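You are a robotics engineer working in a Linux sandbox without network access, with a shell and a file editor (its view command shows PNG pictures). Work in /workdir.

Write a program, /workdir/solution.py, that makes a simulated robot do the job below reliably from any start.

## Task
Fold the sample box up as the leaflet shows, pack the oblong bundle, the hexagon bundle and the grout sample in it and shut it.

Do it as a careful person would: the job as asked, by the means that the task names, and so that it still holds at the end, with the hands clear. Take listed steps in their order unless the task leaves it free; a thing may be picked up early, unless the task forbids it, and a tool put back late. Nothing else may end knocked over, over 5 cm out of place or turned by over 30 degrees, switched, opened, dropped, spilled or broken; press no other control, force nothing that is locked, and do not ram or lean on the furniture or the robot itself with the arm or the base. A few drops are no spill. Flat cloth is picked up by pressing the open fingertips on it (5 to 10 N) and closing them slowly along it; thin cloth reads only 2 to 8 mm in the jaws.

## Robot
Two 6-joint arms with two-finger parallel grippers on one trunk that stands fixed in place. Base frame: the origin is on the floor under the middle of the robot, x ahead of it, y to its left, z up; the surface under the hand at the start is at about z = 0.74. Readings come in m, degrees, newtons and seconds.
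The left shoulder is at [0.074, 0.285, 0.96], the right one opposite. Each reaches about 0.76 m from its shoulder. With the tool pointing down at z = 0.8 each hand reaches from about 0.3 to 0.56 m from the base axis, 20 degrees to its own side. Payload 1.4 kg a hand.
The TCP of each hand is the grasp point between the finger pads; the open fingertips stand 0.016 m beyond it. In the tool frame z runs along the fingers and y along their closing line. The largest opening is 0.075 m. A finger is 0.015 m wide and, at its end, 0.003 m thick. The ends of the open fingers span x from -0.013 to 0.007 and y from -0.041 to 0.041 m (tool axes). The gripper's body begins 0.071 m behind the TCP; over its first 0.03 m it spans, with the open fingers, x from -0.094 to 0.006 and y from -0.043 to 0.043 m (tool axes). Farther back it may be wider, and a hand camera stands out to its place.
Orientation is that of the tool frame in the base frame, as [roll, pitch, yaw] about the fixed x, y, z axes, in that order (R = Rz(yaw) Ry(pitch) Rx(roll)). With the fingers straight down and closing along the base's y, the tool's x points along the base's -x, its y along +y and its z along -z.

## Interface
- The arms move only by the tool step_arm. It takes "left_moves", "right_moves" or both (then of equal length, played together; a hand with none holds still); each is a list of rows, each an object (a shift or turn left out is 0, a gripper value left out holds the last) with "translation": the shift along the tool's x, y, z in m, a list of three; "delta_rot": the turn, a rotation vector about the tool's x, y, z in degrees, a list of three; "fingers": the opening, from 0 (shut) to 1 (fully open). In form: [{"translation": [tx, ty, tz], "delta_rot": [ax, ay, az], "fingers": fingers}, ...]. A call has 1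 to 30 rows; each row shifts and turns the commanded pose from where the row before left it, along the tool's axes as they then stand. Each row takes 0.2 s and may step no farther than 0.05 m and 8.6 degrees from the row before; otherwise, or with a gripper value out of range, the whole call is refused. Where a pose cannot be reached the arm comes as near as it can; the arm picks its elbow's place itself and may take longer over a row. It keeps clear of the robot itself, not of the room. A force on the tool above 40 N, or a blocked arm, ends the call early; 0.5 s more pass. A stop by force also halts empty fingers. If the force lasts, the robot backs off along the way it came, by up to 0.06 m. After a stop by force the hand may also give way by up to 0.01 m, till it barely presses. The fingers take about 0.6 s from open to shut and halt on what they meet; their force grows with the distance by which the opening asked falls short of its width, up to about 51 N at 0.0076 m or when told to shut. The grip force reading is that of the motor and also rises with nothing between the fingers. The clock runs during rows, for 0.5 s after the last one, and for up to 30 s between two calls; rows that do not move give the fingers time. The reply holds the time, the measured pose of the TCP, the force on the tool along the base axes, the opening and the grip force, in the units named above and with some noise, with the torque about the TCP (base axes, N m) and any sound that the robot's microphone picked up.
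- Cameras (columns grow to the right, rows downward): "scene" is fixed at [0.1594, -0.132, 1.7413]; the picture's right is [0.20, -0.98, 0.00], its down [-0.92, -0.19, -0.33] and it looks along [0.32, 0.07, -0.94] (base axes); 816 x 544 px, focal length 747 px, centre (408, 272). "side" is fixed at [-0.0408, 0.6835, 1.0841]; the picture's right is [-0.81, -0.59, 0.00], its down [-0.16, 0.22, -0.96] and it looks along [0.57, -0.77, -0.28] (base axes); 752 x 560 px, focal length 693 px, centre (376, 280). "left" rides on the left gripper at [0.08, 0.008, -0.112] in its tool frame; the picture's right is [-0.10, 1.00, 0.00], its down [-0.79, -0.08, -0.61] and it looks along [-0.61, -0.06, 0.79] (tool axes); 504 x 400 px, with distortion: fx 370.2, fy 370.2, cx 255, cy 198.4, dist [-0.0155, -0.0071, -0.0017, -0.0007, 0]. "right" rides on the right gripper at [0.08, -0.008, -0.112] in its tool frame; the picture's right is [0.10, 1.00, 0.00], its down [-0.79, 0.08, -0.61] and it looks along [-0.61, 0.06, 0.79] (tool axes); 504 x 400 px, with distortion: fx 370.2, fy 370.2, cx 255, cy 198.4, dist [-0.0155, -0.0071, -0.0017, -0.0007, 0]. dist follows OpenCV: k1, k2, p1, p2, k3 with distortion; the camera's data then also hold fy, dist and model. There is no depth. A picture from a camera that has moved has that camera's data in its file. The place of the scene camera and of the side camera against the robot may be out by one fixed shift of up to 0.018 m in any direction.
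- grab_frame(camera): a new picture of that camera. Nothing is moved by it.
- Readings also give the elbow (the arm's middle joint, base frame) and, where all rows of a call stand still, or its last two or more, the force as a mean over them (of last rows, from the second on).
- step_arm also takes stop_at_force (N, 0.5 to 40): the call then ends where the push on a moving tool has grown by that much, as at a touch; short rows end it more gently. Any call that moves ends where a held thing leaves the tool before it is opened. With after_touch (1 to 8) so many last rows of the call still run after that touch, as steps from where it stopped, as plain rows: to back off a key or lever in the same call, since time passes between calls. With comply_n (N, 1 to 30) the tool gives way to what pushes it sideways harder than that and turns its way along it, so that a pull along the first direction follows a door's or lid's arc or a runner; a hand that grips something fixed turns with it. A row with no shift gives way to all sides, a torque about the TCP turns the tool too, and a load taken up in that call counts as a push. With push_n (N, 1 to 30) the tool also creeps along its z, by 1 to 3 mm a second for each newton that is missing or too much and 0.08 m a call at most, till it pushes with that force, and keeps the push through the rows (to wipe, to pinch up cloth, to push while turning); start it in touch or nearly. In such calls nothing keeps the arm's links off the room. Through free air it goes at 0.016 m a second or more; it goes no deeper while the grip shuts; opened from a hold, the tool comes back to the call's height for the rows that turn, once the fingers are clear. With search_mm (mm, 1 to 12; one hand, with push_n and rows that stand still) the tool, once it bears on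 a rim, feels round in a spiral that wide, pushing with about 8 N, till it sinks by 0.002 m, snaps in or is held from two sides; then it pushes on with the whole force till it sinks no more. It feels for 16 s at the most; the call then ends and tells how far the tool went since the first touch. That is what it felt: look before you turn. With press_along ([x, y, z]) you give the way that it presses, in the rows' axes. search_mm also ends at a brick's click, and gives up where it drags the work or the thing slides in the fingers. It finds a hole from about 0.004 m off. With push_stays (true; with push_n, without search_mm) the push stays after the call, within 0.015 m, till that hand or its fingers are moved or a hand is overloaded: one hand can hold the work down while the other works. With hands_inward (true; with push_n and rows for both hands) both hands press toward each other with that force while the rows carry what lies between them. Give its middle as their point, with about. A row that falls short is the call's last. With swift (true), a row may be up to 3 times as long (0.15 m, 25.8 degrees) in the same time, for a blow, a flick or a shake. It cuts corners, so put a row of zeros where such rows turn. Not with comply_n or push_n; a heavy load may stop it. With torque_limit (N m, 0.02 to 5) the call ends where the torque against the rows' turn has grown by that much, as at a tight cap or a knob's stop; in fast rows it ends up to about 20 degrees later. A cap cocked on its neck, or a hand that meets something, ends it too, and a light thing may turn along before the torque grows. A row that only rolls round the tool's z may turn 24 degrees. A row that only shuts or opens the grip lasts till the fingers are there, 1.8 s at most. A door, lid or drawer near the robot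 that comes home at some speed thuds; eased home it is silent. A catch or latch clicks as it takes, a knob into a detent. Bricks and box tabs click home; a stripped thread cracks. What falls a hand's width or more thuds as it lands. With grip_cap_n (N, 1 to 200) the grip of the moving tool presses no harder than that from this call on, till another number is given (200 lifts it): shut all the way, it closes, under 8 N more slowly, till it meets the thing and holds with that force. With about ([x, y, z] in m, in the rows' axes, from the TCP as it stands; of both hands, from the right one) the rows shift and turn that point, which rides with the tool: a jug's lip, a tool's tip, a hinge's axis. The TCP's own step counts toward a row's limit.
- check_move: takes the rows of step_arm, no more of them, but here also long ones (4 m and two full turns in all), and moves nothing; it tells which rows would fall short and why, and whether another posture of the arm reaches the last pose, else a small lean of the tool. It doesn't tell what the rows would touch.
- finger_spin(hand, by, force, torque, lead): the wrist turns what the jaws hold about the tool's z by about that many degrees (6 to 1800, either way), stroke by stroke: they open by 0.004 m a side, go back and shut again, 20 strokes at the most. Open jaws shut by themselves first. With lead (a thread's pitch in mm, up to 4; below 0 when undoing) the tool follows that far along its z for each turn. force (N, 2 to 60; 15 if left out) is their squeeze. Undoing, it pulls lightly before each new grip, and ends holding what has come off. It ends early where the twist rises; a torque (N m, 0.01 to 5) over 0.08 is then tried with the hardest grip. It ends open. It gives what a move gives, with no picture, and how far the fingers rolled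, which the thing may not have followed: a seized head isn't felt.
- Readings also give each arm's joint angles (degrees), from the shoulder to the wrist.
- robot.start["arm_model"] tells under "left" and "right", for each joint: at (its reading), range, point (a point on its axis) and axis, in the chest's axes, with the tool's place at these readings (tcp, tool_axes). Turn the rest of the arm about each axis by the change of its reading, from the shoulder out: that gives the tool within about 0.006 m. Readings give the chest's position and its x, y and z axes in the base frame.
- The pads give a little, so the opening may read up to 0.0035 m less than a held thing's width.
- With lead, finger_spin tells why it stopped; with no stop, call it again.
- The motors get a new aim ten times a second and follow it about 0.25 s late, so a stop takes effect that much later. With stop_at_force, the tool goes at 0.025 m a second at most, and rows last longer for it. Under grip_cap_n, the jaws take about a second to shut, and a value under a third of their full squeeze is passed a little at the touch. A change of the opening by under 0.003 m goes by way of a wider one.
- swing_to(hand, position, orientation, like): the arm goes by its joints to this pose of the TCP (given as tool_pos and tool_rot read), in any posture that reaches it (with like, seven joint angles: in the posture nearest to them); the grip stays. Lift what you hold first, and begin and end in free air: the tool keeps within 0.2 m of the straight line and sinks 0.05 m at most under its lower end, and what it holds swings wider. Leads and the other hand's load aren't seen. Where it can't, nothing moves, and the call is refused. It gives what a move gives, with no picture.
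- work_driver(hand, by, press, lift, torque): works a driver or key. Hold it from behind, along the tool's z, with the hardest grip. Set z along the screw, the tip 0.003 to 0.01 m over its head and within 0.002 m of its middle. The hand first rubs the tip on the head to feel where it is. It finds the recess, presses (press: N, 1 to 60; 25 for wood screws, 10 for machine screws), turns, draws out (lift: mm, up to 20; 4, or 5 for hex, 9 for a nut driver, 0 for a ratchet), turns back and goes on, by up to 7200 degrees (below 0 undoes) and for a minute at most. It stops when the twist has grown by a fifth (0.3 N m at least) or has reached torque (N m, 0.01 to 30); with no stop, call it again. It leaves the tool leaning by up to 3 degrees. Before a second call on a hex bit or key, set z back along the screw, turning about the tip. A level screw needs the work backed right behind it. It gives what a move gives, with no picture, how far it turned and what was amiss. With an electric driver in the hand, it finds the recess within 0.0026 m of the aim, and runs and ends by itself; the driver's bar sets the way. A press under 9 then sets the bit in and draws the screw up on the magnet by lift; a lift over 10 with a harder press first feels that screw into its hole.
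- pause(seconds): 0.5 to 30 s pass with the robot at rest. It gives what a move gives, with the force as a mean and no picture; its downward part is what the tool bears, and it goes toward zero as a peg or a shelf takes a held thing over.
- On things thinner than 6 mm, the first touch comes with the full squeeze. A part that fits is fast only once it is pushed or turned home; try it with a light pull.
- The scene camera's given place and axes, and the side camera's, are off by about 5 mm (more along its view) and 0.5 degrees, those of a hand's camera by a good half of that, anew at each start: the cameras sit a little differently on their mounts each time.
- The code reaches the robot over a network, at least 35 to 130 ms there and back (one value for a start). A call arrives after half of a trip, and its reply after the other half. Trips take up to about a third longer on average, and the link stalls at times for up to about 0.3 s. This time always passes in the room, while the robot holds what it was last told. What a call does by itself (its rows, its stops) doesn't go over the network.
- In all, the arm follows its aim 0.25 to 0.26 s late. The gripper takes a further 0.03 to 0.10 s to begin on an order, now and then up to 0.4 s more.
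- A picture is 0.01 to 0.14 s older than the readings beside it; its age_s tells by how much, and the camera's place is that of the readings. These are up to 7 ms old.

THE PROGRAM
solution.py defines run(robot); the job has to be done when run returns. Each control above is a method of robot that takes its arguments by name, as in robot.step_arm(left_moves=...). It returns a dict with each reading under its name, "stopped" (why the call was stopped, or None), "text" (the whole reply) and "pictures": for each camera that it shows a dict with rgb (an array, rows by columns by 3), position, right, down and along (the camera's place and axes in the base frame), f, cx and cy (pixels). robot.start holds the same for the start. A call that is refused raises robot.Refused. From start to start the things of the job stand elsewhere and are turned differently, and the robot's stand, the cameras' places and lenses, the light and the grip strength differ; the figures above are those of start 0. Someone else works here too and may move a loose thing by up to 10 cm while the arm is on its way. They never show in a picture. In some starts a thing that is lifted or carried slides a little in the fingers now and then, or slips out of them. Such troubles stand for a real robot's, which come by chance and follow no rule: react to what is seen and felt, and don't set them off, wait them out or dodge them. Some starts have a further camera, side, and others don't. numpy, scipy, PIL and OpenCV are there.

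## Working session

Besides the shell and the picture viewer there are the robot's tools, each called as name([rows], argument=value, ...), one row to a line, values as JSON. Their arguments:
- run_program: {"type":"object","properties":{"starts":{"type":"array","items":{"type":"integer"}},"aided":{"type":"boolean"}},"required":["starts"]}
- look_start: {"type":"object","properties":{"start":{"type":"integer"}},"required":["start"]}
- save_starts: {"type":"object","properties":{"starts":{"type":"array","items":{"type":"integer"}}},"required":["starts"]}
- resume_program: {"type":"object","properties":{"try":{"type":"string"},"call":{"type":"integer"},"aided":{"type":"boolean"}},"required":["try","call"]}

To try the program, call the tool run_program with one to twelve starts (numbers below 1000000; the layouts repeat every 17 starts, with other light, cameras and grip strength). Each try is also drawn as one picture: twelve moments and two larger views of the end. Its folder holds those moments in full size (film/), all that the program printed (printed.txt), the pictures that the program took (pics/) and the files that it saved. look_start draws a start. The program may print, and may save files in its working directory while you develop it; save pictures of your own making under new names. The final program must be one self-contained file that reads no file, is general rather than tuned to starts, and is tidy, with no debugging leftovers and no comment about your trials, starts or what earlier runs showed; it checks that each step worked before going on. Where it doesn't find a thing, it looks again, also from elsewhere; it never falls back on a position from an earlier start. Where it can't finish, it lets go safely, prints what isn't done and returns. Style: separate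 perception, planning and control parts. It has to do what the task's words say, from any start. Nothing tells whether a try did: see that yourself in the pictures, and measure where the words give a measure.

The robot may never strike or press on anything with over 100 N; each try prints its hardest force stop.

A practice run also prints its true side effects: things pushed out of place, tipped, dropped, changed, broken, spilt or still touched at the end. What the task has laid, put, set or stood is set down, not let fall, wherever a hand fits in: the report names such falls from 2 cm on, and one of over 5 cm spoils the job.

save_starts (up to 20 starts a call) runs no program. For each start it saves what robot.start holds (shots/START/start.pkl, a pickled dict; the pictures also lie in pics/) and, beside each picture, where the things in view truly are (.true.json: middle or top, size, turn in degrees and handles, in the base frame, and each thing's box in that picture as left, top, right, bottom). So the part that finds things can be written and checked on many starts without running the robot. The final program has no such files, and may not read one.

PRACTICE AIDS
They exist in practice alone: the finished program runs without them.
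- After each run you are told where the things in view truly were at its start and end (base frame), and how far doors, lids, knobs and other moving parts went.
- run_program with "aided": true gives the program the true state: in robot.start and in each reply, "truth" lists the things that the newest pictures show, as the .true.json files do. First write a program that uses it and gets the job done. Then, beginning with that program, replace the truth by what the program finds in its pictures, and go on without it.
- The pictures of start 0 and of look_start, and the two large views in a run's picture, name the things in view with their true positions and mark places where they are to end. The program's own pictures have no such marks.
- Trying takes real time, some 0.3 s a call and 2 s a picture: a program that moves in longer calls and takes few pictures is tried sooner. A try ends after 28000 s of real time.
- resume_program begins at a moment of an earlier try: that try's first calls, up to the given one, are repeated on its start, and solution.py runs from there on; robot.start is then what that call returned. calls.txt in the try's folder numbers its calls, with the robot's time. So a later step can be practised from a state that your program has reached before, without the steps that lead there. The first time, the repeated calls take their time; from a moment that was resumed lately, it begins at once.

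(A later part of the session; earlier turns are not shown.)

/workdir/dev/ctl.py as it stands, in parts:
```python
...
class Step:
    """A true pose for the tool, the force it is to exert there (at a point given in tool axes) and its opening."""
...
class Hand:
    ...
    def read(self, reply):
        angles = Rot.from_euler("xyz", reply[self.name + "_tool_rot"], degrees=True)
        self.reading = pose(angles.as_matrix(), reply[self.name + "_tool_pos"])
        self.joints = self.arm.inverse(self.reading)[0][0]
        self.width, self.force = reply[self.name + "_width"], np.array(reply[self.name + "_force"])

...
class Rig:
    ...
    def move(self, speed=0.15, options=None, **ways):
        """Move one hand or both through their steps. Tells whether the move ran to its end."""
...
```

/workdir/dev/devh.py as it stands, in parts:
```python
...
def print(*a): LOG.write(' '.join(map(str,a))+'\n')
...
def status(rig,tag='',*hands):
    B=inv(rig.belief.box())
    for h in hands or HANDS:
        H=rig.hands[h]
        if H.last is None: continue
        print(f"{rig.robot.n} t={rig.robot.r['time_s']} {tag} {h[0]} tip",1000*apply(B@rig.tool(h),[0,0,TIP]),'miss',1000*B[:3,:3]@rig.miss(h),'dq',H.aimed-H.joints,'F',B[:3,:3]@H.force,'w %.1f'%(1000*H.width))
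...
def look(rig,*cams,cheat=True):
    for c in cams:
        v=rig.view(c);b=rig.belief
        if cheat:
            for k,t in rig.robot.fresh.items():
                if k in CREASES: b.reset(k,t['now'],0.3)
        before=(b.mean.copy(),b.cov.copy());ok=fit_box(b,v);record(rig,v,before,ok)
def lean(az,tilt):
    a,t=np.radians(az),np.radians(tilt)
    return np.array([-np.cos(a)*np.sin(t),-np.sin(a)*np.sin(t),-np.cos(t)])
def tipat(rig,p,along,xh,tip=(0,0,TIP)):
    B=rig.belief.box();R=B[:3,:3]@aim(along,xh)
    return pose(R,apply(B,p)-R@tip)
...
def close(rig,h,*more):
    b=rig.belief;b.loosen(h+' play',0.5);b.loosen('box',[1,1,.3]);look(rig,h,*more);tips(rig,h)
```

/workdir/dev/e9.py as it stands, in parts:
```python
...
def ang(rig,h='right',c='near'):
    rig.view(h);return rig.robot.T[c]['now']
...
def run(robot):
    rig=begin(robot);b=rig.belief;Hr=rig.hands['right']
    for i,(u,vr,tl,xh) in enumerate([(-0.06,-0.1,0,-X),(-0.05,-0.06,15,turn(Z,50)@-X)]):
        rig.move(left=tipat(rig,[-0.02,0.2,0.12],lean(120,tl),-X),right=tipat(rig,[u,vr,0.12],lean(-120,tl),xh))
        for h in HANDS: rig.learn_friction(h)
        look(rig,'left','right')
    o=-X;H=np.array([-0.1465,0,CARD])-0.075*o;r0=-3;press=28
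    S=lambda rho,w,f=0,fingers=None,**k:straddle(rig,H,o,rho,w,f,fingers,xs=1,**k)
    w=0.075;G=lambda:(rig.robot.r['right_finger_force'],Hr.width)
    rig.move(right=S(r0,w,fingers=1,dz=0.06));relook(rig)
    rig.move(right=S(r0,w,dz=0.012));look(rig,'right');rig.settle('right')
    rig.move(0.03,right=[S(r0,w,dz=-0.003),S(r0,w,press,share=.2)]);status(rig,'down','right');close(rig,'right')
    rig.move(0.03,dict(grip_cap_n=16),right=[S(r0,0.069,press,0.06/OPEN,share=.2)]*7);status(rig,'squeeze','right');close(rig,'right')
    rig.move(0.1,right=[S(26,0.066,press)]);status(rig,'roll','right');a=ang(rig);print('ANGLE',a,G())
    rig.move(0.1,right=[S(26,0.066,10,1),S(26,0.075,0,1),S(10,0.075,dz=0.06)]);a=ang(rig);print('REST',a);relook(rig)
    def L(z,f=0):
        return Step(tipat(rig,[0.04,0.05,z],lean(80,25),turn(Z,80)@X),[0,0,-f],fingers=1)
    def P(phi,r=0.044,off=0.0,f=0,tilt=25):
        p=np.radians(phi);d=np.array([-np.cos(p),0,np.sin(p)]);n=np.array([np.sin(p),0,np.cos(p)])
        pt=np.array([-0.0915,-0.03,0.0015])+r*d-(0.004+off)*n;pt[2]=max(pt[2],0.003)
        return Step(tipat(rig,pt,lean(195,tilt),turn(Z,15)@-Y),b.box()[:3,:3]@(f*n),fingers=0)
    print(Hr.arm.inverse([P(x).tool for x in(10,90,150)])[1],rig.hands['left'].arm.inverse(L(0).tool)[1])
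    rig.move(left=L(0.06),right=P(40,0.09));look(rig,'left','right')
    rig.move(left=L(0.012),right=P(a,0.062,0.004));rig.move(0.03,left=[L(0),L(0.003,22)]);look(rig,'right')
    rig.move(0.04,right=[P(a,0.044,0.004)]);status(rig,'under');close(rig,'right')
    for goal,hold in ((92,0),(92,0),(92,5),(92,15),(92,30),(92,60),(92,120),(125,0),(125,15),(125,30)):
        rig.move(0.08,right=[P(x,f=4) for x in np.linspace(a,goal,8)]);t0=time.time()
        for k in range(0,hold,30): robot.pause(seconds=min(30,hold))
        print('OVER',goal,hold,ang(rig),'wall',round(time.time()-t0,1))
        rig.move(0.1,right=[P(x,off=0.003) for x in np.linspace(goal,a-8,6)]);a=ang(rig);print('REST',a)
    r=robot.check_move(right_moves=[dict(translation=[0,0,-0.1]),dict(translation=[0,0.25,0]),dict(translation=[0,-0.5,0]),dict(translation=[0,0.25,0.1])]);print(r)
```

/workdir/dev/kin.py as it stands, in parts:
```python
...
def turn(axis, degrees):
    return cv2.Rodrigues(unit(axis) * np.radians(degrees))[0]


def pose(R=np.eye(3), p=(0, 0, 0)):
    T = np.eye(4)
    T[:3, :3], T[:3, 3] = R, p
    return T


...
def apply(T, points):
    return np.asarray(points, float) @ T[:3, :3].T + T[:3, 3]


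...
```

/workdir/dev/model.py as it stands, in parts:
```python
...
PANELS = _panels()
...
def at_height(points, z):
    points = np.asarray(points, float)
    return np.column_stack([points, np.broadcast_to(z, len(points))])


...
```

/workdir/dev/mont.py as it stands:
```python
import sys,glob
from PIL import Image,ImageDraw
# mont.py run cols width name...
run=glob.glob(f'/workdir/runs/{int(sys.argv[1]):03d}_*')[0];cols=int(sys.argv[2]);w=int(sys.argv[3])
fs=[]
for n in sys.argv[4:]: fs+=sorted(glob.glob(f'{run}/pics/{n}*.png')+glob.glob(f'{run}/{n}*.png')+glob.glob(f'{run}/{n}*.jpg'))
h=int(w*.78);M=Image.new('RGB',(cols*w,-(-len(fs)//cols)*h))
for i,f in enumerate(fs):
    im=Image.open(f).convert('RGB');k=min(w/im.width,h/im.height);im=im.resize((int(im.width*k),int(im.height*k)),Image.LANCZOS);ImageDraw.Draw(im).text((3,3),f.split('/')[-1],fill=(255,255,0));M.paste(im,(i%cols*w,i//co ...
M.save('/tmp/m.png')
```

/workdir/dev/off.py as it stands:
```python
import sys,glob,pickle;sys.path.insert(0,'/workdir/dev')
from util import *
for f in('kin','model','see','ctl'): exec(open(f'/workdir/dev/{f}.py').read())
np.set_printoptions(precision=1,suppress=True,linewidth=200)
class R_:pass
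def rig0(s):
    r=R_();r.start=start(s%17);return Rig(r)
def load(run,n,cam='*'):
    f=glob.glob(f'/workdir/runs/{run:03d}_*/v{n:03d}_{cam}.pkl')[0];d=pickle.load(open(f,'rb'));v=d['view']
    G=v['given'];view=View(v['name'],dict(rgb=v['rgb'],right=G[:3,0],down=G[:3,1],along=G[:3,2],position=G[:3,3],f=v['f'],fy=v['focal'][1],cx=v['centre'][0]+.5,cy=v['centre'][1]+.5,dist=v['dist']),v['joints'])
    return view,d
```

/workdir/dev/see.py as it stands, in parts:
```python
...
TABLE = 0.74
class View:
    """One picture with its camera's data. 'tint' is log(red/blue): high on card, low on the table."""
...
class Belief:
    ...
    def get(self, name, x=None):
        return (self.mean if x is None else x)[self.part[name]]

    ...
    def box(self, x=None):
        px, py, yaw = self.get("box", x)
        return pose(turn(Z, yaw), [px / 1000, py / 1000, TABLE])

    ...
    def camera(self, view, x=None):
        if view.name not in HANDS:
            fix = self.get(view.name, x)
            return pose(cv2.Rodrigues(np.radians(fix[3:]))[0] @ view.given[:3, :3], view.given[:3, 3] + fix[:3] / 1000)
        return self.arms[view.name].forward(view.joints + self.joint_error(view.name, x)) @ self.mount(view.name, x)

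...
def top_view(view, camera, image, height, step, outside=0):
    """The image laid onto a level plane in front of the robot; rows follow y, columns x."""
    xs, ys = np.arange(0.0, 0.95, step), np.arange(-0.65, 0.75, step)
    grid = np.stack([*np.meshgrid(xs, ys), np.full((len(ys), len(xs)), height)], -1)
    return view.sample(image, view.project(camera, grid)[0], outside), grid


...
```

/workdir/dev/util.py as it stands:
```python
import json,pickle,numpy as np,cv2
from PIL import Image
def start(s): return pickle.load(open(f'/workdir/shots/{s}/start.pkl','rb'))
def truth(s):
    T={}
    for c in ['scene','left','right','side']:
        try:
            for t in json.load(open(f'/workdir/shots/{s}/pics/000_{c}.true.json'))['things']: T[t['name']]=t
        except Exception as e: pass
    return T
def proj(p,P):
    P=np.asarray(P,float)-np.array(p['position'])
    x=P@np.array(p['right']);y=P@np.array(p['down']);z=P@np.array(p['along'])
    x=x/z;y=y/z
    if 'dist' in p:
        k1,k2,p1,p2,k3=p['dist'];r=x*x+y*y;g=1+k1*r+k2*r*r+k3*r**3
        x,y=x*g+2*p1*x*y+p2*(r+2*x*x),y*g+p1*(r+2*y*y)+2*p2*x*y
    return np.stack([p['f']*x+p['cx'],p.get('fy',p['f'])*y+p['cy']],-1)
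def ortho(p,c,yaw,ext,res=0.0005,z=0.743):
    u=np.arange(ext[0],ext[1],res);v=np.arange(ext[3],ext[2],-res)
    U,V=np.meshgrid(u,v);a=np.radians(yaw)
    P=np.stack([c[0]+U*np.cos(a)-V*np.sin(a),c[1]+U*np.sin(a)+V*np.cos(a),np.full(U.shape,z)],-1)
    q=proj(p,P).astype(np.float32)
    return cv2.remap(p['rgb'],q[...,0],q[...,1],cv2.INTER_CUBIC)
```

run_program(starts=[9], aided=true)

```text
start 9: the program ran to its end; ended at 378 s after 81 calls; force stops 0; side effects: sample box is still touched; sample box left side is still touched; picture: runs/012_start9/film.png
truly, at the start (base frame, m): sample box middle [0.431, -0.001, 0.741], turned 9.0 degrees; oblong bundle middle [0.42, -0.293, 0.75], turned 106.0 degrees; sample box inside top [0.43, 0.001, 0.743], turned 9.0 degrees; hexagon bundle middle [0.314, -0.195, 0.75], turned 2.0 degrees; grout sample middle [0.696, -0.176, 0.755], turned 122.0 degrees; sample box left back ear middle [0.298, 0.086, 0.741], turned to 0.0 degrees (shut 90.0, open 0.0); sample box left side middle [0.315, -0.02, 0.741], turned to 0.0 degrees (shut 90.0, open 0.0); sample box left front ear middle [0.333, -0.126, 0.741], turned to -0.0 degrees (shut 90.0, open 0.0); sample box back wall middle [0.413, 0.105, 0.741], turned to -0.0 degrees (shut 90.0, open 0.0); sample box left lid wing middle [0.291, 0.192, 0.741], turned to 0.0 degrees (shut 90.0, open 0.0); sample box inner wall middle [0.457, -0.163, 0.741], turned to -0.0 degrees (shut 90.0, open 0.0); sample box wall top middle [0.453, -0.135, 0.741], turned to -0.0 degrees (shut 90.0, open 0.0); sample box front wall middle [0.448, -0.106, 0.741], turned to -0.0 degrees (shut 90.0, open 0.0); sample box lid middle [0.397, 0.206, 0.741], turned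 to 0.0 degrees (shut 90.0, open 0.0); sample box right back ear middle [0.529, 0.124, 0.741], turned to 0.0 degrees (shut 90.0, open 0.0); sample box right side middle [0.546, 0.019, 0.741], turned to 0.0 degrees (shut 90.0, open 0.0)
truly, at the end (base frame, m): sample box middle [0.428, 0.0, 0.741], turned 10.0 degrees; oblong bundle middle [0.42, -0.293, 0.75], turned 106.0 degrees; sample box inside top [0.427, 0.001, 0.743], turned 10.0 degrees; hexagon bundle middle [0.314, -0.195, 0.75], turned 2.0 degrees; grout sample middle [0.696, -0.176, 0.755], turned 122.0 degrees; sample box left side middle [0.312, -0.02, 0.744], turned to 4.9 degrees (shut 90.0, open 0.0); sample box back wall middle [0.41, 0.105, 0.741], turned to 0.1 degrees (shut 90.0, open 0.0); sample box left front ear middle [0.33, -0.126, 0.744], turned to -0.0 degrees (shut 90.0, open 0.0); sample box right back ear middle [0.525, 0.124, 0.742], turned to 0.2 degrees (shut 90.0, open 0.0); sample box right side middle [0.543, 0.019, 0.742], turned to 0.2 degrees (shut 90.0, open 0.0); sample box left back ear middle [0.295, 0.085, 0.744], turned to 0.0 degrees (shut 90.0, open 0.0); sample box front wall middle [0.445, -0.106, 0.741], turned to -0.0 degrees (shut 90.0, open 0.0); sample box lid middle [0.393, 0.206, 0.742], turned to -0.1 degrees (shut 90.0, open 0.0); sample box right lid wing middle [0.497, 0.227, 0.742], turned to -0.0 degrees (shut 90.0, open 0.0); sample box wall top middle [0.45, -0.135, 0.742], turned to -0.0 degrees (shut 90.0, open 0.0); sample box right front ear middle [0.561, -0.087, 0.742], turned to -0.0 degrees (shut 90.0, open 0.0)
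truly, parts that move: sample box left back ear turns from 90 (shut) to 0 (open) degrees: 0 at the start, 0 to 0.1 on the way, 0 at the end; sample box left side turns from 90 (shut) to 0 (open) degrees: 0 at the start, 0 to 93.1 on the way, 4.9 at the end; sample box left front ear turns from 90 (shut) to 0 (open) degrees: -0 at the start, -0 to -0 on the way, -0 at the end; sample box back wall turns from 90 (shut) to 0 (open) degrees: -0 at the start, -0 to 0.1 on the way, 0.1 at the end; sample box left lid wing turns from 90 (shut) to 0 (open) degrees: 0 at the start, 0 to 0 on the way, 0 at the end; sample box inner wall turns from 90 (shut) to 0 (open) degrees: -0 at the start, -0 to -0 on the way, -0 at the end; sample box wall top turns from 90 (shut) to 0 (open) degrees: -0 at the start, -0 to -0 on the way, -0 at the end; sample box front wall turns from 90 (shut) to 0 (open) degrees: -0 at the start, -0 to -0 on the way, -0 at the end
```

```bash
cd /workdir; grep -v "LOOK\|tips" runs/012*/log.txt | tail -n +8 | cut -c1-900
```

```text
ANGLE 38.1 (8.1, 0.0627)
REST 14.2
[40.2 48.1 52.1] [56.3]
  >> 22 None ["right hand out of reach, approached as far as the arm can: row 5 (row 5: the arm would meet the robot's body; short by 0.003 m and 2.0 degrees)"]
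28 t=53.6 under l tip [37.  48.1  2.7] miss [4.1 1.7 0.3] dq [-0.3 -0.3  0.5 -1.   0.4  0.6] F [ 3.6 -2.1 19.3] w 74.8
28 t=53.6 under r tip [-143.7  -28.3    6.1] miss [ 7.5 -1.7 -1.6] dq [-0.7  1.  -0.1 -1.7  0.9 -0.4] F [-4.6 -1.2  1.5] w 0.1
OVER 92 0 93.1 wall 0.9
REST 45.1
OVER 92 0 45.3 wall 0.8
REST 31.7
OVER 92 5 34.2 wall 4.0
REST 21.1
OVER 92 15 34.2 wall 9.7
REST 9.8
OVER 92 30 27.6 wall 16.8
REST 6.9
OVER 92 60 24.9 wall 41.8
REST 5.6
OVER 92 120 23.5 wall 77.9
REST 6.7
OVER 125 0 22.7 wall 0.8
REST 4.7
OVER 125 15 21.8 wall 9.7
REST 5.0
OVER 125 30 21.1 wall 18.1
REST 4.9
{'stopped': None, 'text': "right hand would fall short: row 1, 2, 3, 4 (row 1: the arm would meet the robot's body; short by 0.059 m and 0.0 degrees; another posture of the arm reaches the last pose)", 'right hand would fall short': "row 1, 2, 3, 4 (row 1: the arm would meet the robot's body; short by 0.059 m and 0.0 degrees; another posture of the arm reaches the last pose)", 'truth': [{'name': 'sample box', 'centre': [0.428, 0.0, 0.741], 'size': [0.183, 0.163, 0.003], 'yaw': 10.0, 'tilt': 0, 'foot_top_z': [0.74, 0.743]}, {'name': 'oblong bundle', 'centre': [0.42, -0.293, 0.75], 'size': [0.102, 0.051, 0.021], 'yaw': 106.0, 'tilt': 0, 'foot_top_z': [0.74, 0.761]}, {'name': 'sample box inside', 'top': [0.427, 0.001, 0.743], 'size': [0.156, 0.126], 'yaw': 10.0}, {'name': 'hexagon bundle', 'centre': [0.314, -0.195, 0.75], 'size': [0.059, 0.051, 0.021], 'yaw': 2.0, 'tilt': 0, 'foot_top_z': [
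```

```bash
cd /workdir; python3 - <<'E'
s=open('dev/e9.py').read()
s=s.replace("def P(phi,r=0.044","def P(phi,r=0.036").replace("right=[P(x,off=0.003) for x in np.linspace(goal,a-8,6)]","right=[P(x,off=0.004) for x in np.linspace(goal,max(38,a-8),6)]")
s=s.replace("right=[P(x,f=4) for x in np.linspace(a,goal,8)])","right=[P(x,f=5*i/7) for i,x in enumerate(np.linspace(max(a-8,10),goal,8))])")
s=s.replace("a=ang(rig);print('REST',a)\n    r=robot","a=ang(rig);print('REST',a)\n        if a<35: return\n    r=robot")
s=s[:s.index("    r=robot.check_move")]
open('dev/e9.py','w').write(s)
E
dev/mk.sh kin.py model.py see.py ctl.py devh.py e9.py
```

```text
(no output)
```

run_program(starts=[9], aided=true)

```text
start 9: the program ran to its end; ended at 58 s after 34 calls; force stops 0; side effects: sample box is still touched; sample box left side is still touched; picture: runs/013_start9/film.png
truly, at the start (base frame, m): sample box middle [0.431, -0.001, 0.741], turned 9.0 degrees; oblong bundle middle [0.42, -0.293, 0.75], turned 106.0 degrees; sample box inside top [0.43, 0.001, 0.743], turned 9.0 degrees; hexagon bundle middle [0.314, -0.195, 0.75], turned 2.0 degrees; grout sample middle [0.696, -0.176, 0.755], turned 122.0 degrees; sample box left back ear middle [0.298, 0.086, 0.741], turned to 0.0 degrees (shut 90.0, open 0.0); sample box left side middle [0.315, -0.02, 0.741], turned to 0.0 degrees (shut 90.0, open 0.0); sample box left front ear middle [0.333, -0.126, 0.741], turned to -0.0 degrees (shut 90.0, open 0.0); sample box back wall middle [0.413, 0.105, 0.741], turned to -0.0 degrees (shut 90.0, open 0.0); sample box left lid wing middle [0.291, 0.192, 0.741], turned to 0.0 degrees (shut 90.0, open 0.0); sample box inner wall middle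 [0.457, -0.163, 0.741], turned to -0.0 degrees (shut 90.0, open 0.0); sample box wall top middle [0.453, -0.135, 0.741], turned to -0.0 degrees (shut 90.0, open 0.0); sample box front wall middle [0.448, -0.106, 0.741], turned to -0.0 degrees (shut 90.0, open 0.0); sample box lid middle [0.397, 0.206, 0.741], turned to 0.0 degrees (shut 90.0, open 0.0); sample box right back ear middle [0.529, 0.124, 0.741], turned to 0.0 degrees (shut 90.0, open 0.0); sample box right side middle [0.546, 0.019, 0.741], turned to 0.0 degrees (shut 90.0, open 0.0)
truly, at the end (base frame, m): sample box middle [0.44, 0.0, 0.741], turned 14.0 degrees; oblong bundle middle [0.42, -0.293, 0.75], turned 106.0 degrees; sample box inside top [0.44, 0.002, 0.743], turned 14.0 degrees; hexagon bundle middle [0.314, -0.195, 0.75], turned 2.0 degrees; grout sample middle [0.696, -0.176, 0.755], turned 122.0 degrees; sample box left side middle [0.328, -0.028, 0.75], turned to 18.5 degrees (shut 90.0, open 0.0); sample box back wall middle [0.414, 0.104, 0.741], turned to 0.1 degrees (shut 90.0, open 0.0); sample box left front ear middle [0.354, -0.132, 0.75], turned to 0.0 degrees (shut 90.0, open 0.0); sample box right back ear middle [0.528, 0.132, 0.742], turned to 0.2 degrees (shut 90.0, open 0.0); sample box right side middle [0.554, 0.029, 0.742], turned to 0.1 degrees (shut 90.0, open 0.0); sample box left back ear middle [0.302, 0.076, 0.75], turned to 0.1 degrees (shut 90.0, open 0.0); sample box lid middle [0.39, 0.203, 0.742], turned to -0.1 degrees (shut 90.0, open 0.0); sample box front wall middle [0.466, -0.104, 0.742], turned to 0.1 degrees (shut 90.0, open 0.0); sample box right lid wing middle [0.493, 0.232, 0.742], turned to 0.0 degrees (shut 90.0, open 0.0); sample box right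 front ear middle [0.58, -0.076, 0.742], turned to -0.0 degrees (shut 90.0, open 0.0); sample box wall top middle [0.473, -0.132, 0.742], turned to 0.0 degrees (shut 90.0, open 0.0)
truly, parts that move: sample box left back ear turns from 90 (shut) to 0 (open) degrees: 0 at the start, 0 to 0.1 on the way, 0.1 at the end; sample box left side turns from 90 (shut) to 0 (open) degrees: 0 at the start, 0 to 42.3 on the way, 18.5 at the end; sample box left front ear turns from 90 (shut) to 0 (open) degrees: -0 at the start, -0 to -0 on the way, 0 at the end; sample box back wall turns from 90 (shut) to 0 (open) degrees: -0 at the start, -0 to 0.1 on the way, 0.1 at the end; sample box left lid wing turns from 90 (shut) to 0 (open) degrees: 0 at the start, 0 to 0 on the way, 0 at the end; sample box inner wall turns from 90 (shut) to 0 (open) degrees: -0 at the start, -0 to -0 on the way, -0 at the end; sample box wall top turns from 90 (shut) to 0 (open) degrees: -0 at the start, -0 to -0 on the way, 0 at the end; sample box front wall turns from 90 (shut) to 0 (open) degrees: -0 at the start, -0 to 0.1 on the way, 0.1 at the end
```

```bash
cd /workdir; grep -v "LOOK\|tips" runs/013*/log.txt | tail -n +8 | cut -c1-200
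```

```text
ANGLE 37.5 (8.4, 0.0612)
REST 14.4
[40.8 47.1 52.6] [56.6]
  >> 23 None ["right hand out of reach, approached as far as the arm can: row 5 (row 5: the arm would meet the robot's body; short by 0.005 m and 2.0 degrees)"]
  >> 26 None ["right hand out of reach, approached as far as the arm can: row 2 (row 2: the arm would meet the robot's body; short by 0.005 m and 1.0 degrees)"]
29 t=52.3 under l tip [38.6 46.8  3.9] miss [ 2.3  2.8 -0.9] dq [-0.4 -0.2  0.9 -1.1 -0.   0.1] F [ 2.9 -1.5 18.6] w 75.0
29 t=52.3 under r tip [-141.9  -33.     3.2] miss [5.8 3.  1.5] dq [-0.5  0.1 -0.5 -1.   0.1  0.9] F [-6.8 -1.7  6.8] w 0.0
OVER 92 0 42.2 wall 0.9
REST 18.5
```

```bash
cd /workdir; tail -n 12 runs/013*/log.txt | cut -c1-200; ls runs/013*/pics | grep png | tail -5 | tr '\n' ' '; python3 dev/mont.py 13 3 620 o027 o028 o030 $(ls runs/013*/pics | grep png | tail -2 | sed 's/.png//') film/1[01]; python3 - <<'E'
import pickle,glob
f=open(glob.glob('/workdir/runs/013*/calls.pkl')[0],'rb')
try:
    while 1:
        n,k,kw,r=pickle.load(f)
        if n>26: print(n,r['right_tool_pos'],r['right_force'],r['left_tool_pos'],r['left_force'])
except EOFError: pass
E
```

```text
[40.8 47.1 52.6] [56.6]
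  >> 23 None ["right hand out of reach, approached as far as the arm can: row 5 (row 5: the arm would meet the robot's body; short by 0.005 m and 2.0 degrees)"]
24 LOOK left ok [424.1  -3.4   8.8] ([0.429, -0.001], 9.0, 0) near=14/14
25 LOOK right ok [423.6  -3.5   8.8] ([0.429, -0.001], 9.0, 0) near=14/14
  >> 26 None ["right hand out of reach, approached as far as the arm can: row 2 (row 2: the arm would meet the robot's body; short by 0.005 m and 1.0 degrees)"]
28 LOOK right ok [422.4  -3.2   8.6] ([0.429, -0.002], 9.0, 0) near=14/14
29 t=52.3 under l tip [38.6 46.8  3.9] miss [ 2.3  2.8 -0.9] dq [-0.4 -0.2  0.9 -1.1 -0.   0.1] F [ 2.9 -1.5 18.6] w 75.0
29 t=52.3 under r tip [-141.9  -33.     3.2] miss [5.8 3.  1.5] dq [-0.5  0.1 -0.5 -1.   0.1  0.9] F [-6.8 -1.7  6.8] w 0.0
30 LOOK right ok [422.4  -3.    8.6] ([0.429, -0.002], 9.0, 0) near=13/13
     tips [-143.5  -32.2    2.7] [-143.5  -32.2    2.7] roll -23.8 pitch 0.9 err [-1.3  0.9 -0.1  2.8 -1.   0.6] grip 0.0
OVER 92 0 42.2 wall 0.9
REST 18.5
031_right.png 035_right.png 037_right.png 040_right.png 042_right.png 27 [0.2713, -0.043, 0.7772] [0.4, 0.0, 1.0] [0.4599, 0.0589, 0.757] [1.8, 0.7, 19.0]
29 [0.2824, -0.0436, 0.7649] [-6.5, -2.7, 6.8] [0.4597, 0.059, 0.7568] [3.1, -1.0, 18.6]
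31 [0.3139, -0.0512, 0.7889] [-11.1, -6.1, 4.2] [0.4641, 0.06, 0.7575] [2.8, 1.3, 17.4]
33 [0.2958, -0.0463, 0.775] [-0.4, -0.6, 1.4] [0.4642, 0.06, 0.7575] [1.4, 1.5, 19.7]
```

View /tmp/m.png

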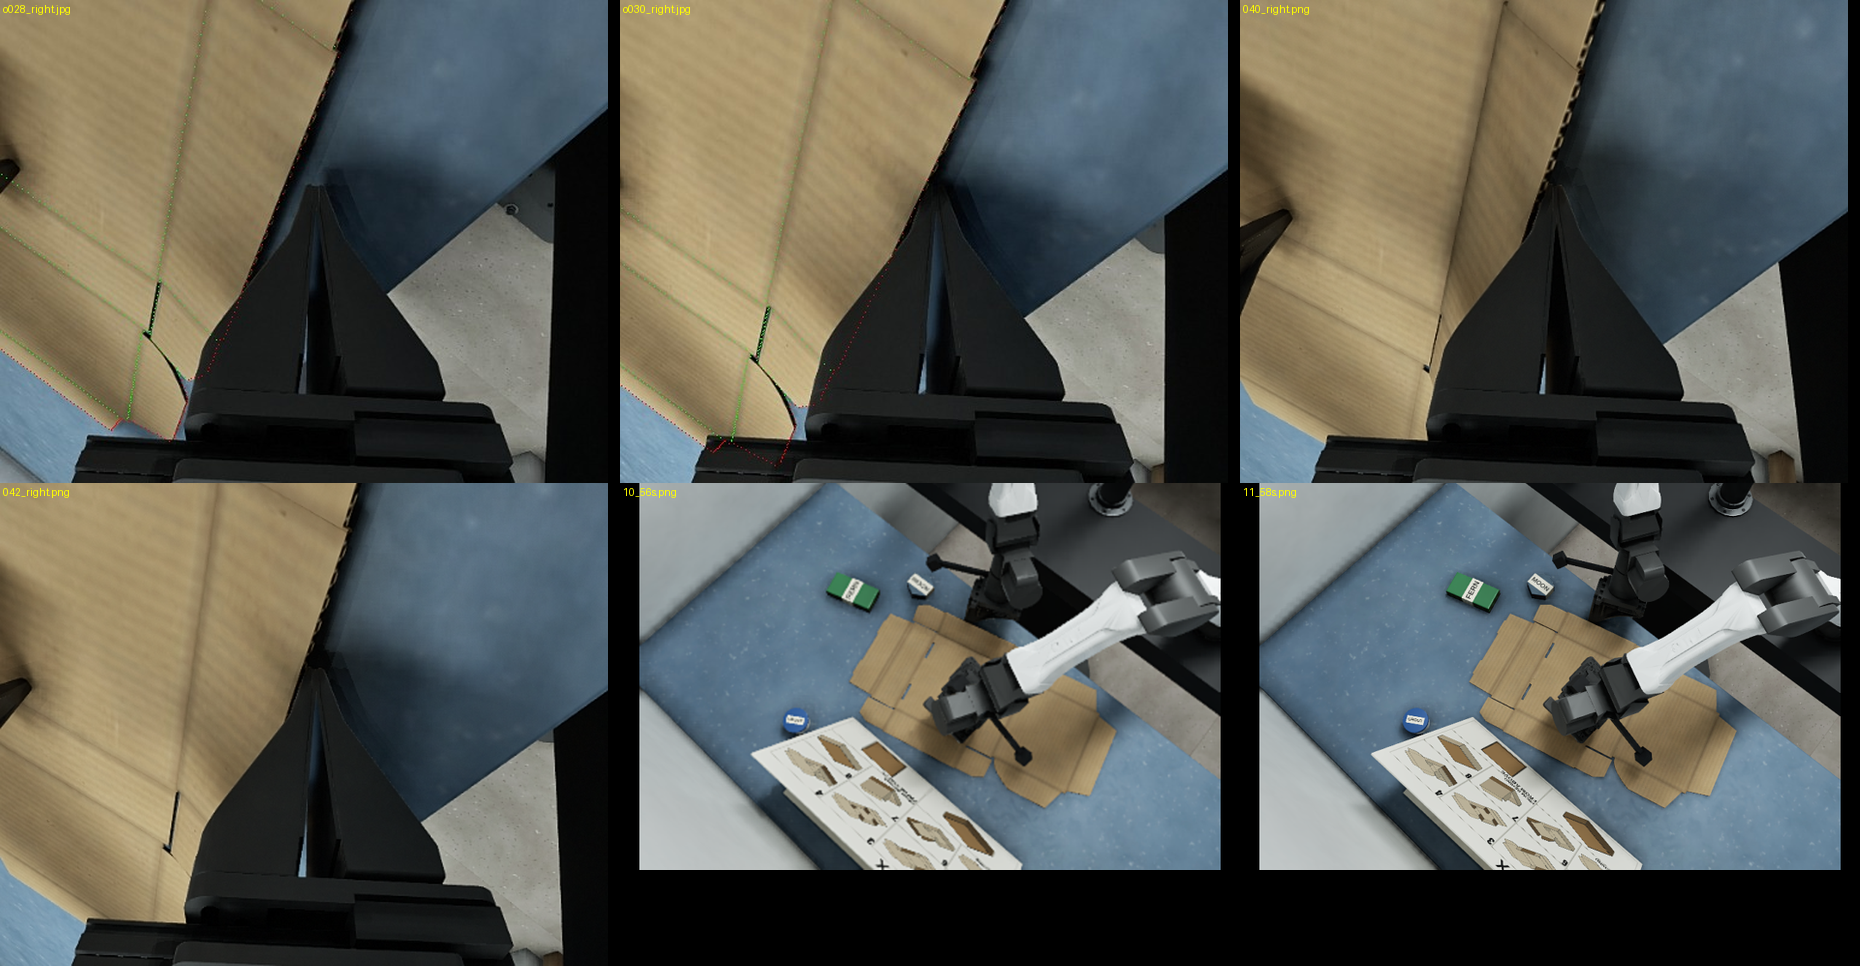

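```bash
cd /workdir; python3 - <<'E'
s=open('dev/e9.py').read()
a=s.index('    def P(phi');b=s.index('    print(Hr.arm.inverse')
s=s[:a]+'''    def P(phi,off=0.0,f=0,fr=0,h=0.014,tilt=21):
        p=np.radians(phi);d=np.array([-np.cos(p),0,np.sin(p)]);n=np.array([np.sin(p),0,np.cos(p)])
        q=np.radians(max(phi,90-tilt+9));pt=np.array([-0.0915,-0.03,0.0015])+0.051*d-0.0015*n-h*np.array([-np.cos(q),0,np.sin(q)])*[1,1,1]
        pt[0]-=0.0025+off;pt[2]=max(pt[2],0.003)
        return Step(tipat(rig,pt,lean(180,tilt),-Y),b.box()[:3,:3]@(f*n-fr*d),fingers=0)
'''+s[b:]
a=s.index('    rig.move(left=L(0.06)');b=s.index('    for goal,hold')
s=s[:a]+'''    rig.move(left=L(0.06),right=P(60,0.04));look(rig,'left','right')
    rig.move(left=L(0.012),right=P(a,0.008));rig.move(0.03,left=[L(0),L(0.003,25)]);look(rig,'right')
    rig.move(0.04,right=[P(a,fr=2)]);status(rig,'under');close(rig,'right')
'''+s[b:]
s=s.replace("P(x,f=5*i/7) for i,x in enumerate(np.linspace(max(a-8,10),goal,8))","P(x,f=min(4,i*1.5),fr=2*(x<50)) for i,x in enumerate(np.linspace(a,goal,8))").replace("max(38,a-8)","max(36,a-8)")
open('dev/e9.py','w').write(s)
E
dev/mk.sh kin.py model.py see.py ctl.py devh.py e9.py
```

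```text
(no output)
```

run_program(starts=[9], aided=true)

```text
start 9: the program ran to its end; ended at 62 s after 34 calls; force stops 1, the hardest at 40 N; side effects: sample box is still touched; picture: runs/014_start9/film.png
truly, at the start (base frame, m): sample box middle [0.431, -0.001, 0.741], turned 9.0 degrees; oblong bundle middle [0.42, -0.293, 0.75], turned 106.0 degrees; sample box inside top [0.43, 0.001, 0.743], turned 9.0 degrees; hexagon bundle middle [0.314, -0.195, 0.75], turned 2.0 degrees; grout sample middle [0.696, -0.176, 0.755], turned 122.0 degrees; sample box left back ear middle [0.298, 0.086, 0.741], turned to 0.0 degrees (shut 90.0, open 0.0); sample box left side middle [0.315, -0.02, 0.741], turned to 0.0 degrees (shut 90.0, open 0.0); sample box left front ear middle [0.333, -0.126, 0.741], turned to -0.0 degrees (shut 90.0, open 0.0); sample box back wall middle [0.413, 0.105, 0.741], turned to -0.0 degrees (shut 90.0, open 0.0); sample box left lid wing middle [0.291, 0.192, 0.741], turned to 0.0 degrees (shut 90.0, open 0.0); sample box inner wall middle [0.457, -0.163, 0.741], turned to -0.0 degrees (shut 90.0, open 0.0); sample box wall top middle [0.453, -0.135, 0.741], turned to -0.0 degrees (shut 90.0, open 0.0); sample box front wall middle [0.448, -0.106, 0.741], turned to -0.0 degrees (shut 90.0, open 0.0); sample box lid middle [0.397, 0.206, 0.741], turned to 0.0 degrees (shut 90.0, open 0.0); sample box right back ear middle [0.529, 0.124, 0.741], turned to 0.0 degrees (shut 90.0, open 0.0); sample box right side middle [0.546, 0.019, 0.741], turned to 0.0 degrees (shut 90.0, open 0.0)
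truly, at the end (base frame, m): sample box middle [0.433, -0.001, 0.741], turned 10.0 degrees; oblong bundle middle [0.42, -0.293, 0.75], turned 106.0 degrees; sample box inside top [0.433, 0.001, 0.743], turned 10.0 degrees; hexagon bundle middle [0.314, -0.195, 0.75], turned 2.0 degrees; grout sample middle [0.696, -0.176, 0.755], turned 122.0 degrees; sample box left side middle [0.318, -0.021, 0.742], turned to -0.0 degrees (shut 90.0, open 0.0); sample box back wall middle [0.415, 0.105, 0.741], turned to 0.2 degrees (shut 90.0, open 0.0); sample box left front ear middle [0.336, -0.127, 0.742], turned to 0.0 degrees (shut 90.0, open 0.0); sample box right back ear middle [0.53, 0.124, 0.742], turned to 0.1 degrees (shut 90.0, open 0.0); sample box right side middle [0.549, 0.019, 0.741], turned to 0.1 degrees (shut 90.0, open 0.0); sample box left back ear middle [0.3, 0.084, 0.742], turned to 0.1 degrees (shut 90.0, open 0.0); sample box lid middle [0.397, 0.205, 0.742], turned to -0.1 degrees (shut 90.0, open 0.0); sample box right lid wing middle [0.502, 0.227, 0.742], turned to 0.0 degrees (shut 90.0, open 0.0); sample box front wall middle [0.452, -0.106, 0.742], turned to 0.0 degrees (shut 90.0, open 0.0); sample box wall top middle [0.456, -0.135, 0.742], turned to -0.0 degrees (shut 90.0, open 0.0); sample box right front ear middle [0.567, -0.087, 0.742], turned to 0.0 degrees (shut 90.0, open 0.0)
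truly, parts that move: sample box left back ear turns from 90 (shut) to 0 (open) degrees: 0 at the start, 0 to 0.1 on the way, 0.1 at the end; sample box left side turns from 90 (shut) to 0 (open) degrees: 0 at the start, 0 to 0.1 on the way, -0 at the end; sample box left front ear turns from 90 (shut) to 0 (open) degrees: -0 at the start, -0 to -0 on the way, 0 at the end; sample box back wall turns from 90 (shut) to 0 (open) degrees: -0 at the start, -0 to 0.2 on the way, 0.2 at the end; sample box left lid wing turns from 90 (shut) to 0 (open) degrees: 0 at the start, 0 to 0 on the way, 0 at the end; sample box inner wall turns from 90 (shut) to 0 (open) degrees: -0 at the start, -0 to -0 on the way, -0 at the end; sample box wall top turns from 90 (shut) to 0 (open) degrees: -0 at the start, -0 to -0 on the way, -0 at the end; sample box front wall turns from 90 (shut) to 0 (open) degrees: -0 at the start, -0 to -0 on the way, 0 at the end
```

```bash
cd /workdir; grep -v "LOOK\|tips" runs/014*/log.txt | tail -n +8 | cut -c1-200
```

```text
ANGLE 0.1 (0.0, 0.0696)
REST 0.1
[49.1 58.3 64. ] [56.5]
29 t=55.6 under l tip [33.4 60.6  1.1] miss [  6.6 -10.7   1.9] dq [-0.   0.2 -0.5 -2.1 -1.5 -0.3] F [-1.2 -0.1 27.1] w 74.9
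29 t=55.6 under r tip [-143.9  -25.1    2.3] miss [ 1.8 -4.9  0.7] dq [ 0.4  0.1  0.7 -0.8  2.4 -0. ] F [-3.8 -1.6  3.7] w 0.1
OVER 92 0 -0.0 wall 0.8
REST -0.0
```

```bash
cd /workdir; tail -n +14 runs/014*/log.txt | head -16 | cut -c1-220; python3 - <<'E'
import pickle,glob
for run in('013','014'):
  f=open(glob.glob(f'/workdir/runs/{run}*/calls.pkl')[0],'rb')
  try:
    while 1:
        n,k,kw,r=pickle.load(f)
        if 12<n<21: print(run,n,r['time_s'],r['right_tool_pos'],r['right_tool_rot'],r['right_force'],r['right_width'],r['right_finger_force'],r['stopped'],len(kw.get('right_moves',[])))
  except EOFError: pass
E
```

```text
15 LOOK right ok [424.9   2.6   9.1] ([0.43, -0.001], 9.0, 0) 
     tips [-145.9    1.2   -1.2] [-71.2   1.1   2. ] roll -2.4 pitch -0.8 err [-1.8  0.9 -1.   2.3 -0.3  0.7] grip 0.1
  >> 16 stopped in row 3 (right hand): the force on the tool passed its limit at 40 N (the readings are from after the stop); the commanded pose is now the measured one ['stopped in row 3 (right hand): the force on the t
17 LOOK right ok [425.4   2.7   9.2] ([0.433, -0.001], 10.0, 0) 
     tips [-141.8   -2.4    1.5] [-72.2  -2.7   5.6] roll -3.4 pitch 0.8 err [-1.6  1.  -0.6  2.7 -0.7  1. ] grip 0.1
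18 t=35.5 roll r tip [-103.6    0.7   13.3] miss [ 2.5 -0.7  4.2] dq [-0.1 -0.6  0.  -0.2  0.1  0.2] F [-2.5 -3.6 28.8] w 69.6
ANGLE 0.1 (0.0, 0.0696)
REST 0.1
22 LOOK right ok [426.    2.7   9.5] ([0.433, -0.001], 10.0, 0) 
[49.1 58.3 64. ] [56.5]
24 LOOK left ok [426.4  -3.4   9.4] ([0.433, -0.001], 10.0, 0) 
25 LOOK right ok [426.3  -3.5   9.5] ([0.433, -0.001], 10.0, 0) 
28 LOOK right ok [426.3  -3.4   9.4] ([0.433, -0.001], 10.0, 0) 
29 t=55.6 under l tip [33.4 60.6  1.1] miss [  6.6 -10.7   1.9] dq [-0.   0.2 -0.5 -2.1 -1.5 -0.3] F [-1.2 -0.1 27.1] w 74.9
29 t=55.6 under r tip [-143.9  -25.1    2.3] miss [ 1.8 -4.9  0.7] dq [ 0.4  0.1  0.7 -0.8  2.4 -0. ] F [-3.8 -1.6  3.7] w 0.1
30 LOOK right ok [426.3  -3.4   9.4] ([0.433, -0.001], 10.0, 0) 
013 13 23.9 [0.3176, -0.0005, 0.7729] [-174.3, 1.8, -78.7] [2.1, 2.8, -0.2] 0.0751 0.0 None 1
013 14 26.5 [0.3113, -0.0011, 0.7574] [-175.7, 3.1, -78.4] [3.0, 1.5, 24.5] 0.0745 0.1 None 10
013 16 30.0 [0.3112, -0.0009, 0.7545] [-176.0, 1.9, -78.3] [-0.7, -1.1, 27.5] 0.0694 13.4 None 7
013 18 33.4 [0.3277, -0.0012, 0.765] [156.8, 0.5, -77.7] [1.5, 0.7, 26.4] 0.0612 8.4 None 5
013 20 36.3 [0.3151, -0.0034, 0.8236] [172.3, 1.2, -78.6] [2.1, 2.5, -0.9] 0.0749 0.0 None 11
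014 13 27.0 [0.317, -0.0015, 0.7726] [-174.7, 1.6, -78.5] [1.4, 1.1, -1.1] 0.0751 0.1 None 1
014 14 29.6 [0.3122, -0.0014, 0.7572] [-175.8, 2.0, -78.4] [1.4, 0.5, 23.9] 0.0748 0.1 None 10
014 16 32.1 [0.3202, -0.002, 0.7626] [-173.9, 0.8, -78.5] [0.5, 0.5, 2.9] 0.0697 0.1 stopped in row 3 (right hand): the force on the tool passed its limit at 40 N (the readings are from after the stop); the commanded pose is now the measured one 7
014 18 35.5 [0.3309, 0.0002, 0.7668] [156.2, 1.4, -77.8] [-1.9, -4.0, 28.8] 0.0696 0.0 None 7
014 20 38.6 [0.315, -0.0016, 0.8205] [170.8, 2.4, -78.2] [3.2, 3.1, -0.9] 0.0744 0.1 None 11
```

```bash
cd /workdir; sed -i 's/press=28/press=23/; s/grip_cap_n=16/grip_cap_n=13/' dev/e9.py; sed -i "s/a=ang(rig);print('REST',a);relook(rig)/a=ang(rig);print('REST',a);relook(rig)\n    if a<5: return/" dev/e9.py; dev/mk.sh kin.py model.py see.py ctl.py devh.py e9.py
```

```text
(no output)
```

run_program(starts=[9], aided=true)

```text
start 9: the program ran to its end; ended at 381 s after 81 calls; force stops 0; side effects: sample box is still touched; picture: runs/015_start9/film.png
truly, at the start (base frame, m): sample box middle [0.431, -0.001, 0.741], turned 9.0 degrees; oblong bundle middle [0.42, -0.293, 0.75], turned 106.0 degrees; sample box inside top [0.43, 0.001, 0.743], turned 9.0 degrees; hexagon bundle middle [0.314, -0.195, 0.75], turned 2.0 degrees; grout sample middle [0.696, -0.176, 0.755], turned 122.0 degrees; sample box left back ear middle [0.298, 0.086, 0.741], turned to 0.0 degrees (shut 90.0, open 0.0); sample box left side middle [0.315, -0.02, 0.741], turned to 0.0 degrees (shut 90.0, open 0.0); sample box left front ear middle [0.333, -0.126, 0.741], turned to -0.0 degrees (shut 90.0, open 0.0); sample box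 back wall middle [0.413, 0.105, 0.741], turned to -0.0 degrees (shut 90.0, open 0.0); sample box left lid wing middle [0.291, 0.192, 0.741], turned to 0.0 degrees (shut 90.0, open 0.0); sample box inner wall middle [0.457, -0.163, 0.741], turned to -0.0 degrees (shut 90.0, open 0.0); sample box wall top middle [0.453, -0.135, 0.741], turned to -0.0 degrees (shut 90.0, open 0.0); sample box front wall middle [0.448, -0.106, 0.741], turned to -0.0 degrees (shut 90.0, open 0.0); sample box lid middle [0.397, 0.206, 0.741], turned to 0.0 degrees (shut 90.0, open 0.0); sample box right back ear middle [0.529, 0.124, 0.741], turned to 0.0 degrees (shut 90.0, open 0.0); sample box right side middle [0.546, 0.019, 0.741], turned to 0.0 degrees (shut 90.0, open 0.0)
truly, at the end (base frame, m): sample box middle [0.433, 0.0, 0.741], turned 11.0 degrees; oblong bundle middle [0.42, -0.293, 0.75], turned 106.0 degrees; sample box inside top [0.433, 0.001, 0.743], turned 11.0 degrees; hexagon bundle middle [0.314, -0.195, 0.75], turned 2.0 degrees; grout sample middle [0.696, -0.176, 0.755], turned 122.0 degrees; sample box left side middle [0.336, -0.018, 0.766], turned to 73.8 degrees (shut 90.0, open 0.0); sample box back wall middle [0.413, 0.105, 0.741], turned to 0.2 degrees (shut 90.0, open 0.0); sample box left front ear middle [0.356, -0.124, 0.766], turned to 0.0 degrees (shut 90.0, open 0.0); sample box right back ear middle [0.529, 0.126, 0.742], turned to 0.3 degrees (shut 90.0, open 0.0); sample box right side middle [0.548, 0.021, 0.742], turned to 0.2 degrees (shut 90.0, open 0.0); sample box left back ear middle [0.317, 0.087, 0.766], turned to 0.0 degrees (shut 90.0, open 0.0); sample box lid middle [0.395, 0.205, 0.742], turned to -0.2 degrees (shut 90.0, open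 0.0); sample box front wall middle [0.453, -0.106, 0.742], turned to -0.0 degrees (shut 90.0, open 0.0); sample box right lid wing middle [0.499, 0.228, 0.742], turned to -0.0 degrees (shut 90.0, open 0.0); sample box wall top middle [0.458, -0.134, 0.742], turned to -0.0 degrees (shut 90.0, open 0.0); sample box right front ear middle [0.568, -0.085, 0.742], turned to -0.0 degrees (shut 90.0, open 0.0)
truly, parts that move: sample box left back ear turns from 90 (shut) to 0 (open) degrees: 0 at the start, 0 to 0.1 on the way, 0 at the end; sample box left side turns from 90 (shut) to 0 (open) degrees: 0 at the start, 0 to 124.8 on the way, 73.8 at the end; sample box left front ear turns from 90 (shut) to 0 (open) degrees: -0 at the start, -0 to -0 on the way, 0 at the end; sample box back wall turns from 90 (shut) to 0 (open) degrees: -0 at the start, -0 to 0.2 on the way, 0.2 at the end; sample box left lid wing turns from 90 (shut) to 0 (open) degrees: 0 at the start, 0 to 0 on the way, 0 at the end; sample box inner wall turns from 90 (shut) to 0 (open) degrees: -0 at the start, -0 to -0 on the way, -0 at the end; sample box wall top turns from 90 (shut) to 0 (open) degrees: -0 at the start, -0 to -0 on the way, -0 at the end; sample box front wall turns from 90 (shut) to 0 (open) degrees: -0 at the start, -0 to 0.1 on the way, -0 at the end
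```

```bash
cd /workdir; grep -v "LOOK\|tips" runs/015*/log.txt | tail -n +5 | cut -c1-200
```

```text
14 t=30.4 down r tip [-113.7    0.6   -0.8] miss [ 4.7 -0.6  1.9] dq [-0.2 -0.1 -0.3 -0.1  0.8 -0.2] F [ 2.6  0.3 19.8] w 75.0
16 t=33.8 squeeze r tip [-109.2   -0.4   -0. ] miss [3.2 0.4 1.2] dq [-0.1 -0.1 -0.1 -0.3  0.3 -0.3] F [-2.1 -1.8 23.1] w 68.7
18 t=37.0 roll r tip [-104.    -3.4   12.6] miss [2.8 3.4 4.9] dq [-0.1 -0.3 -0.6  0.3 -1.7  0.2] F [-2.5 -2.7 22.9] w 58.6
ANGLE 12.9 (0.0, 0.0586)
REST 12.9
[49.1 58.1 63.7] [56.4]
29 t=55.9 under l tip [34.1 56.7  1.4] miss [ 5.9 -6.7  1.6] dq [ 0.   0.3 -0.6 -1.2 -0.5  0. ] F [ 0.8 -1.  23.7] w 75.1
29 t=55.9 under r tip [-140.9  -29.9    3. ] miss [-0.2 -0.1  0. ] dq [ 0.   0.1 -0.2  0.3 -0.   0.2] F [-2.3 -0.2  0.3] w 0.1
OVER 92 0 79.8 wall 0.8
REST 37.9
OVER 92 0 85.5 wall 0.9
REST 41.6
OVER 92 5 87.7 wall 4.3
REST 49.6
OVER 92 15 92.5 wall 9.5
REST 53.6
OVER 92 30 92.7 wall 17.7
REST 53.8
OVER 92 60 94.3 wall 37.2
REST 54.8
OVER 92 120 94.6 wall 73.1
REST 55.0
OVER 125 0 118.2 wall 0.8
REST 60.2
OVER 125 15 122.6 wall 10.1
REST 72.3
OVER 125 30 124.8 wall 18.0
REST 73.8
```

```bash
cd /workdir; cat > /tmp/t.py <<'E'
exec(open('/workdir/dev/off.py').read())
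tiles=[]
for s in range(17):
    rig=rig0(s);st=start(s);v=View('scene',st['pictures']['scene']);b=rig.belief
    im,g=top_view(v,b.camera(v),v.rgb,TABLE,0.003);im=im.copy()
    T=truth(s);P=lambda p:np.int32(np.array(p)[...,:2]/0.003+[0,0.65/0.003])
    t=T['sample box'];B=pose(turn(Z,t['yaw']),t['centre'])
    for n,p in PANELS.items(): cv2.polylines(im,[P(apply(B,at_height(p[3],0)))],1,(255,255,0),1)
    for n,t in T.items():
        if 'sample box' not in n:
            c=t.get('centre',t.get('top'));a,b_=t['size'][:2];r=apply(pose(turn(Z,t['yaw']),c),at_height(np.array([[1,1],[1,-1],[-1,-1],[-1,1]])*[a/2,b_/2],0));cv2.polylines(im,[P(r)],1,(255,0,0),1)
    for y in(-.3,.3): cv2.circle(im,tuple(P([0.06,y]).tolist()),160,(0,255,0),1)
    im=np.ascontiguousarray(im.transpose(1,0,2)[::-1,::-1]);cv2.putText(im,str(s),(5,25),0,.9,(255,0,255),2);tiles.append(im)
tiles+=[tiles[0]*0]*3
Image.fromarray(np.vstack([np.hstack(tiles[i:i+4]) for i in range(0,20,4)])).save('/tmp/m.png')
E
python3 /tmp/t.py
```

```text
(no output)
```

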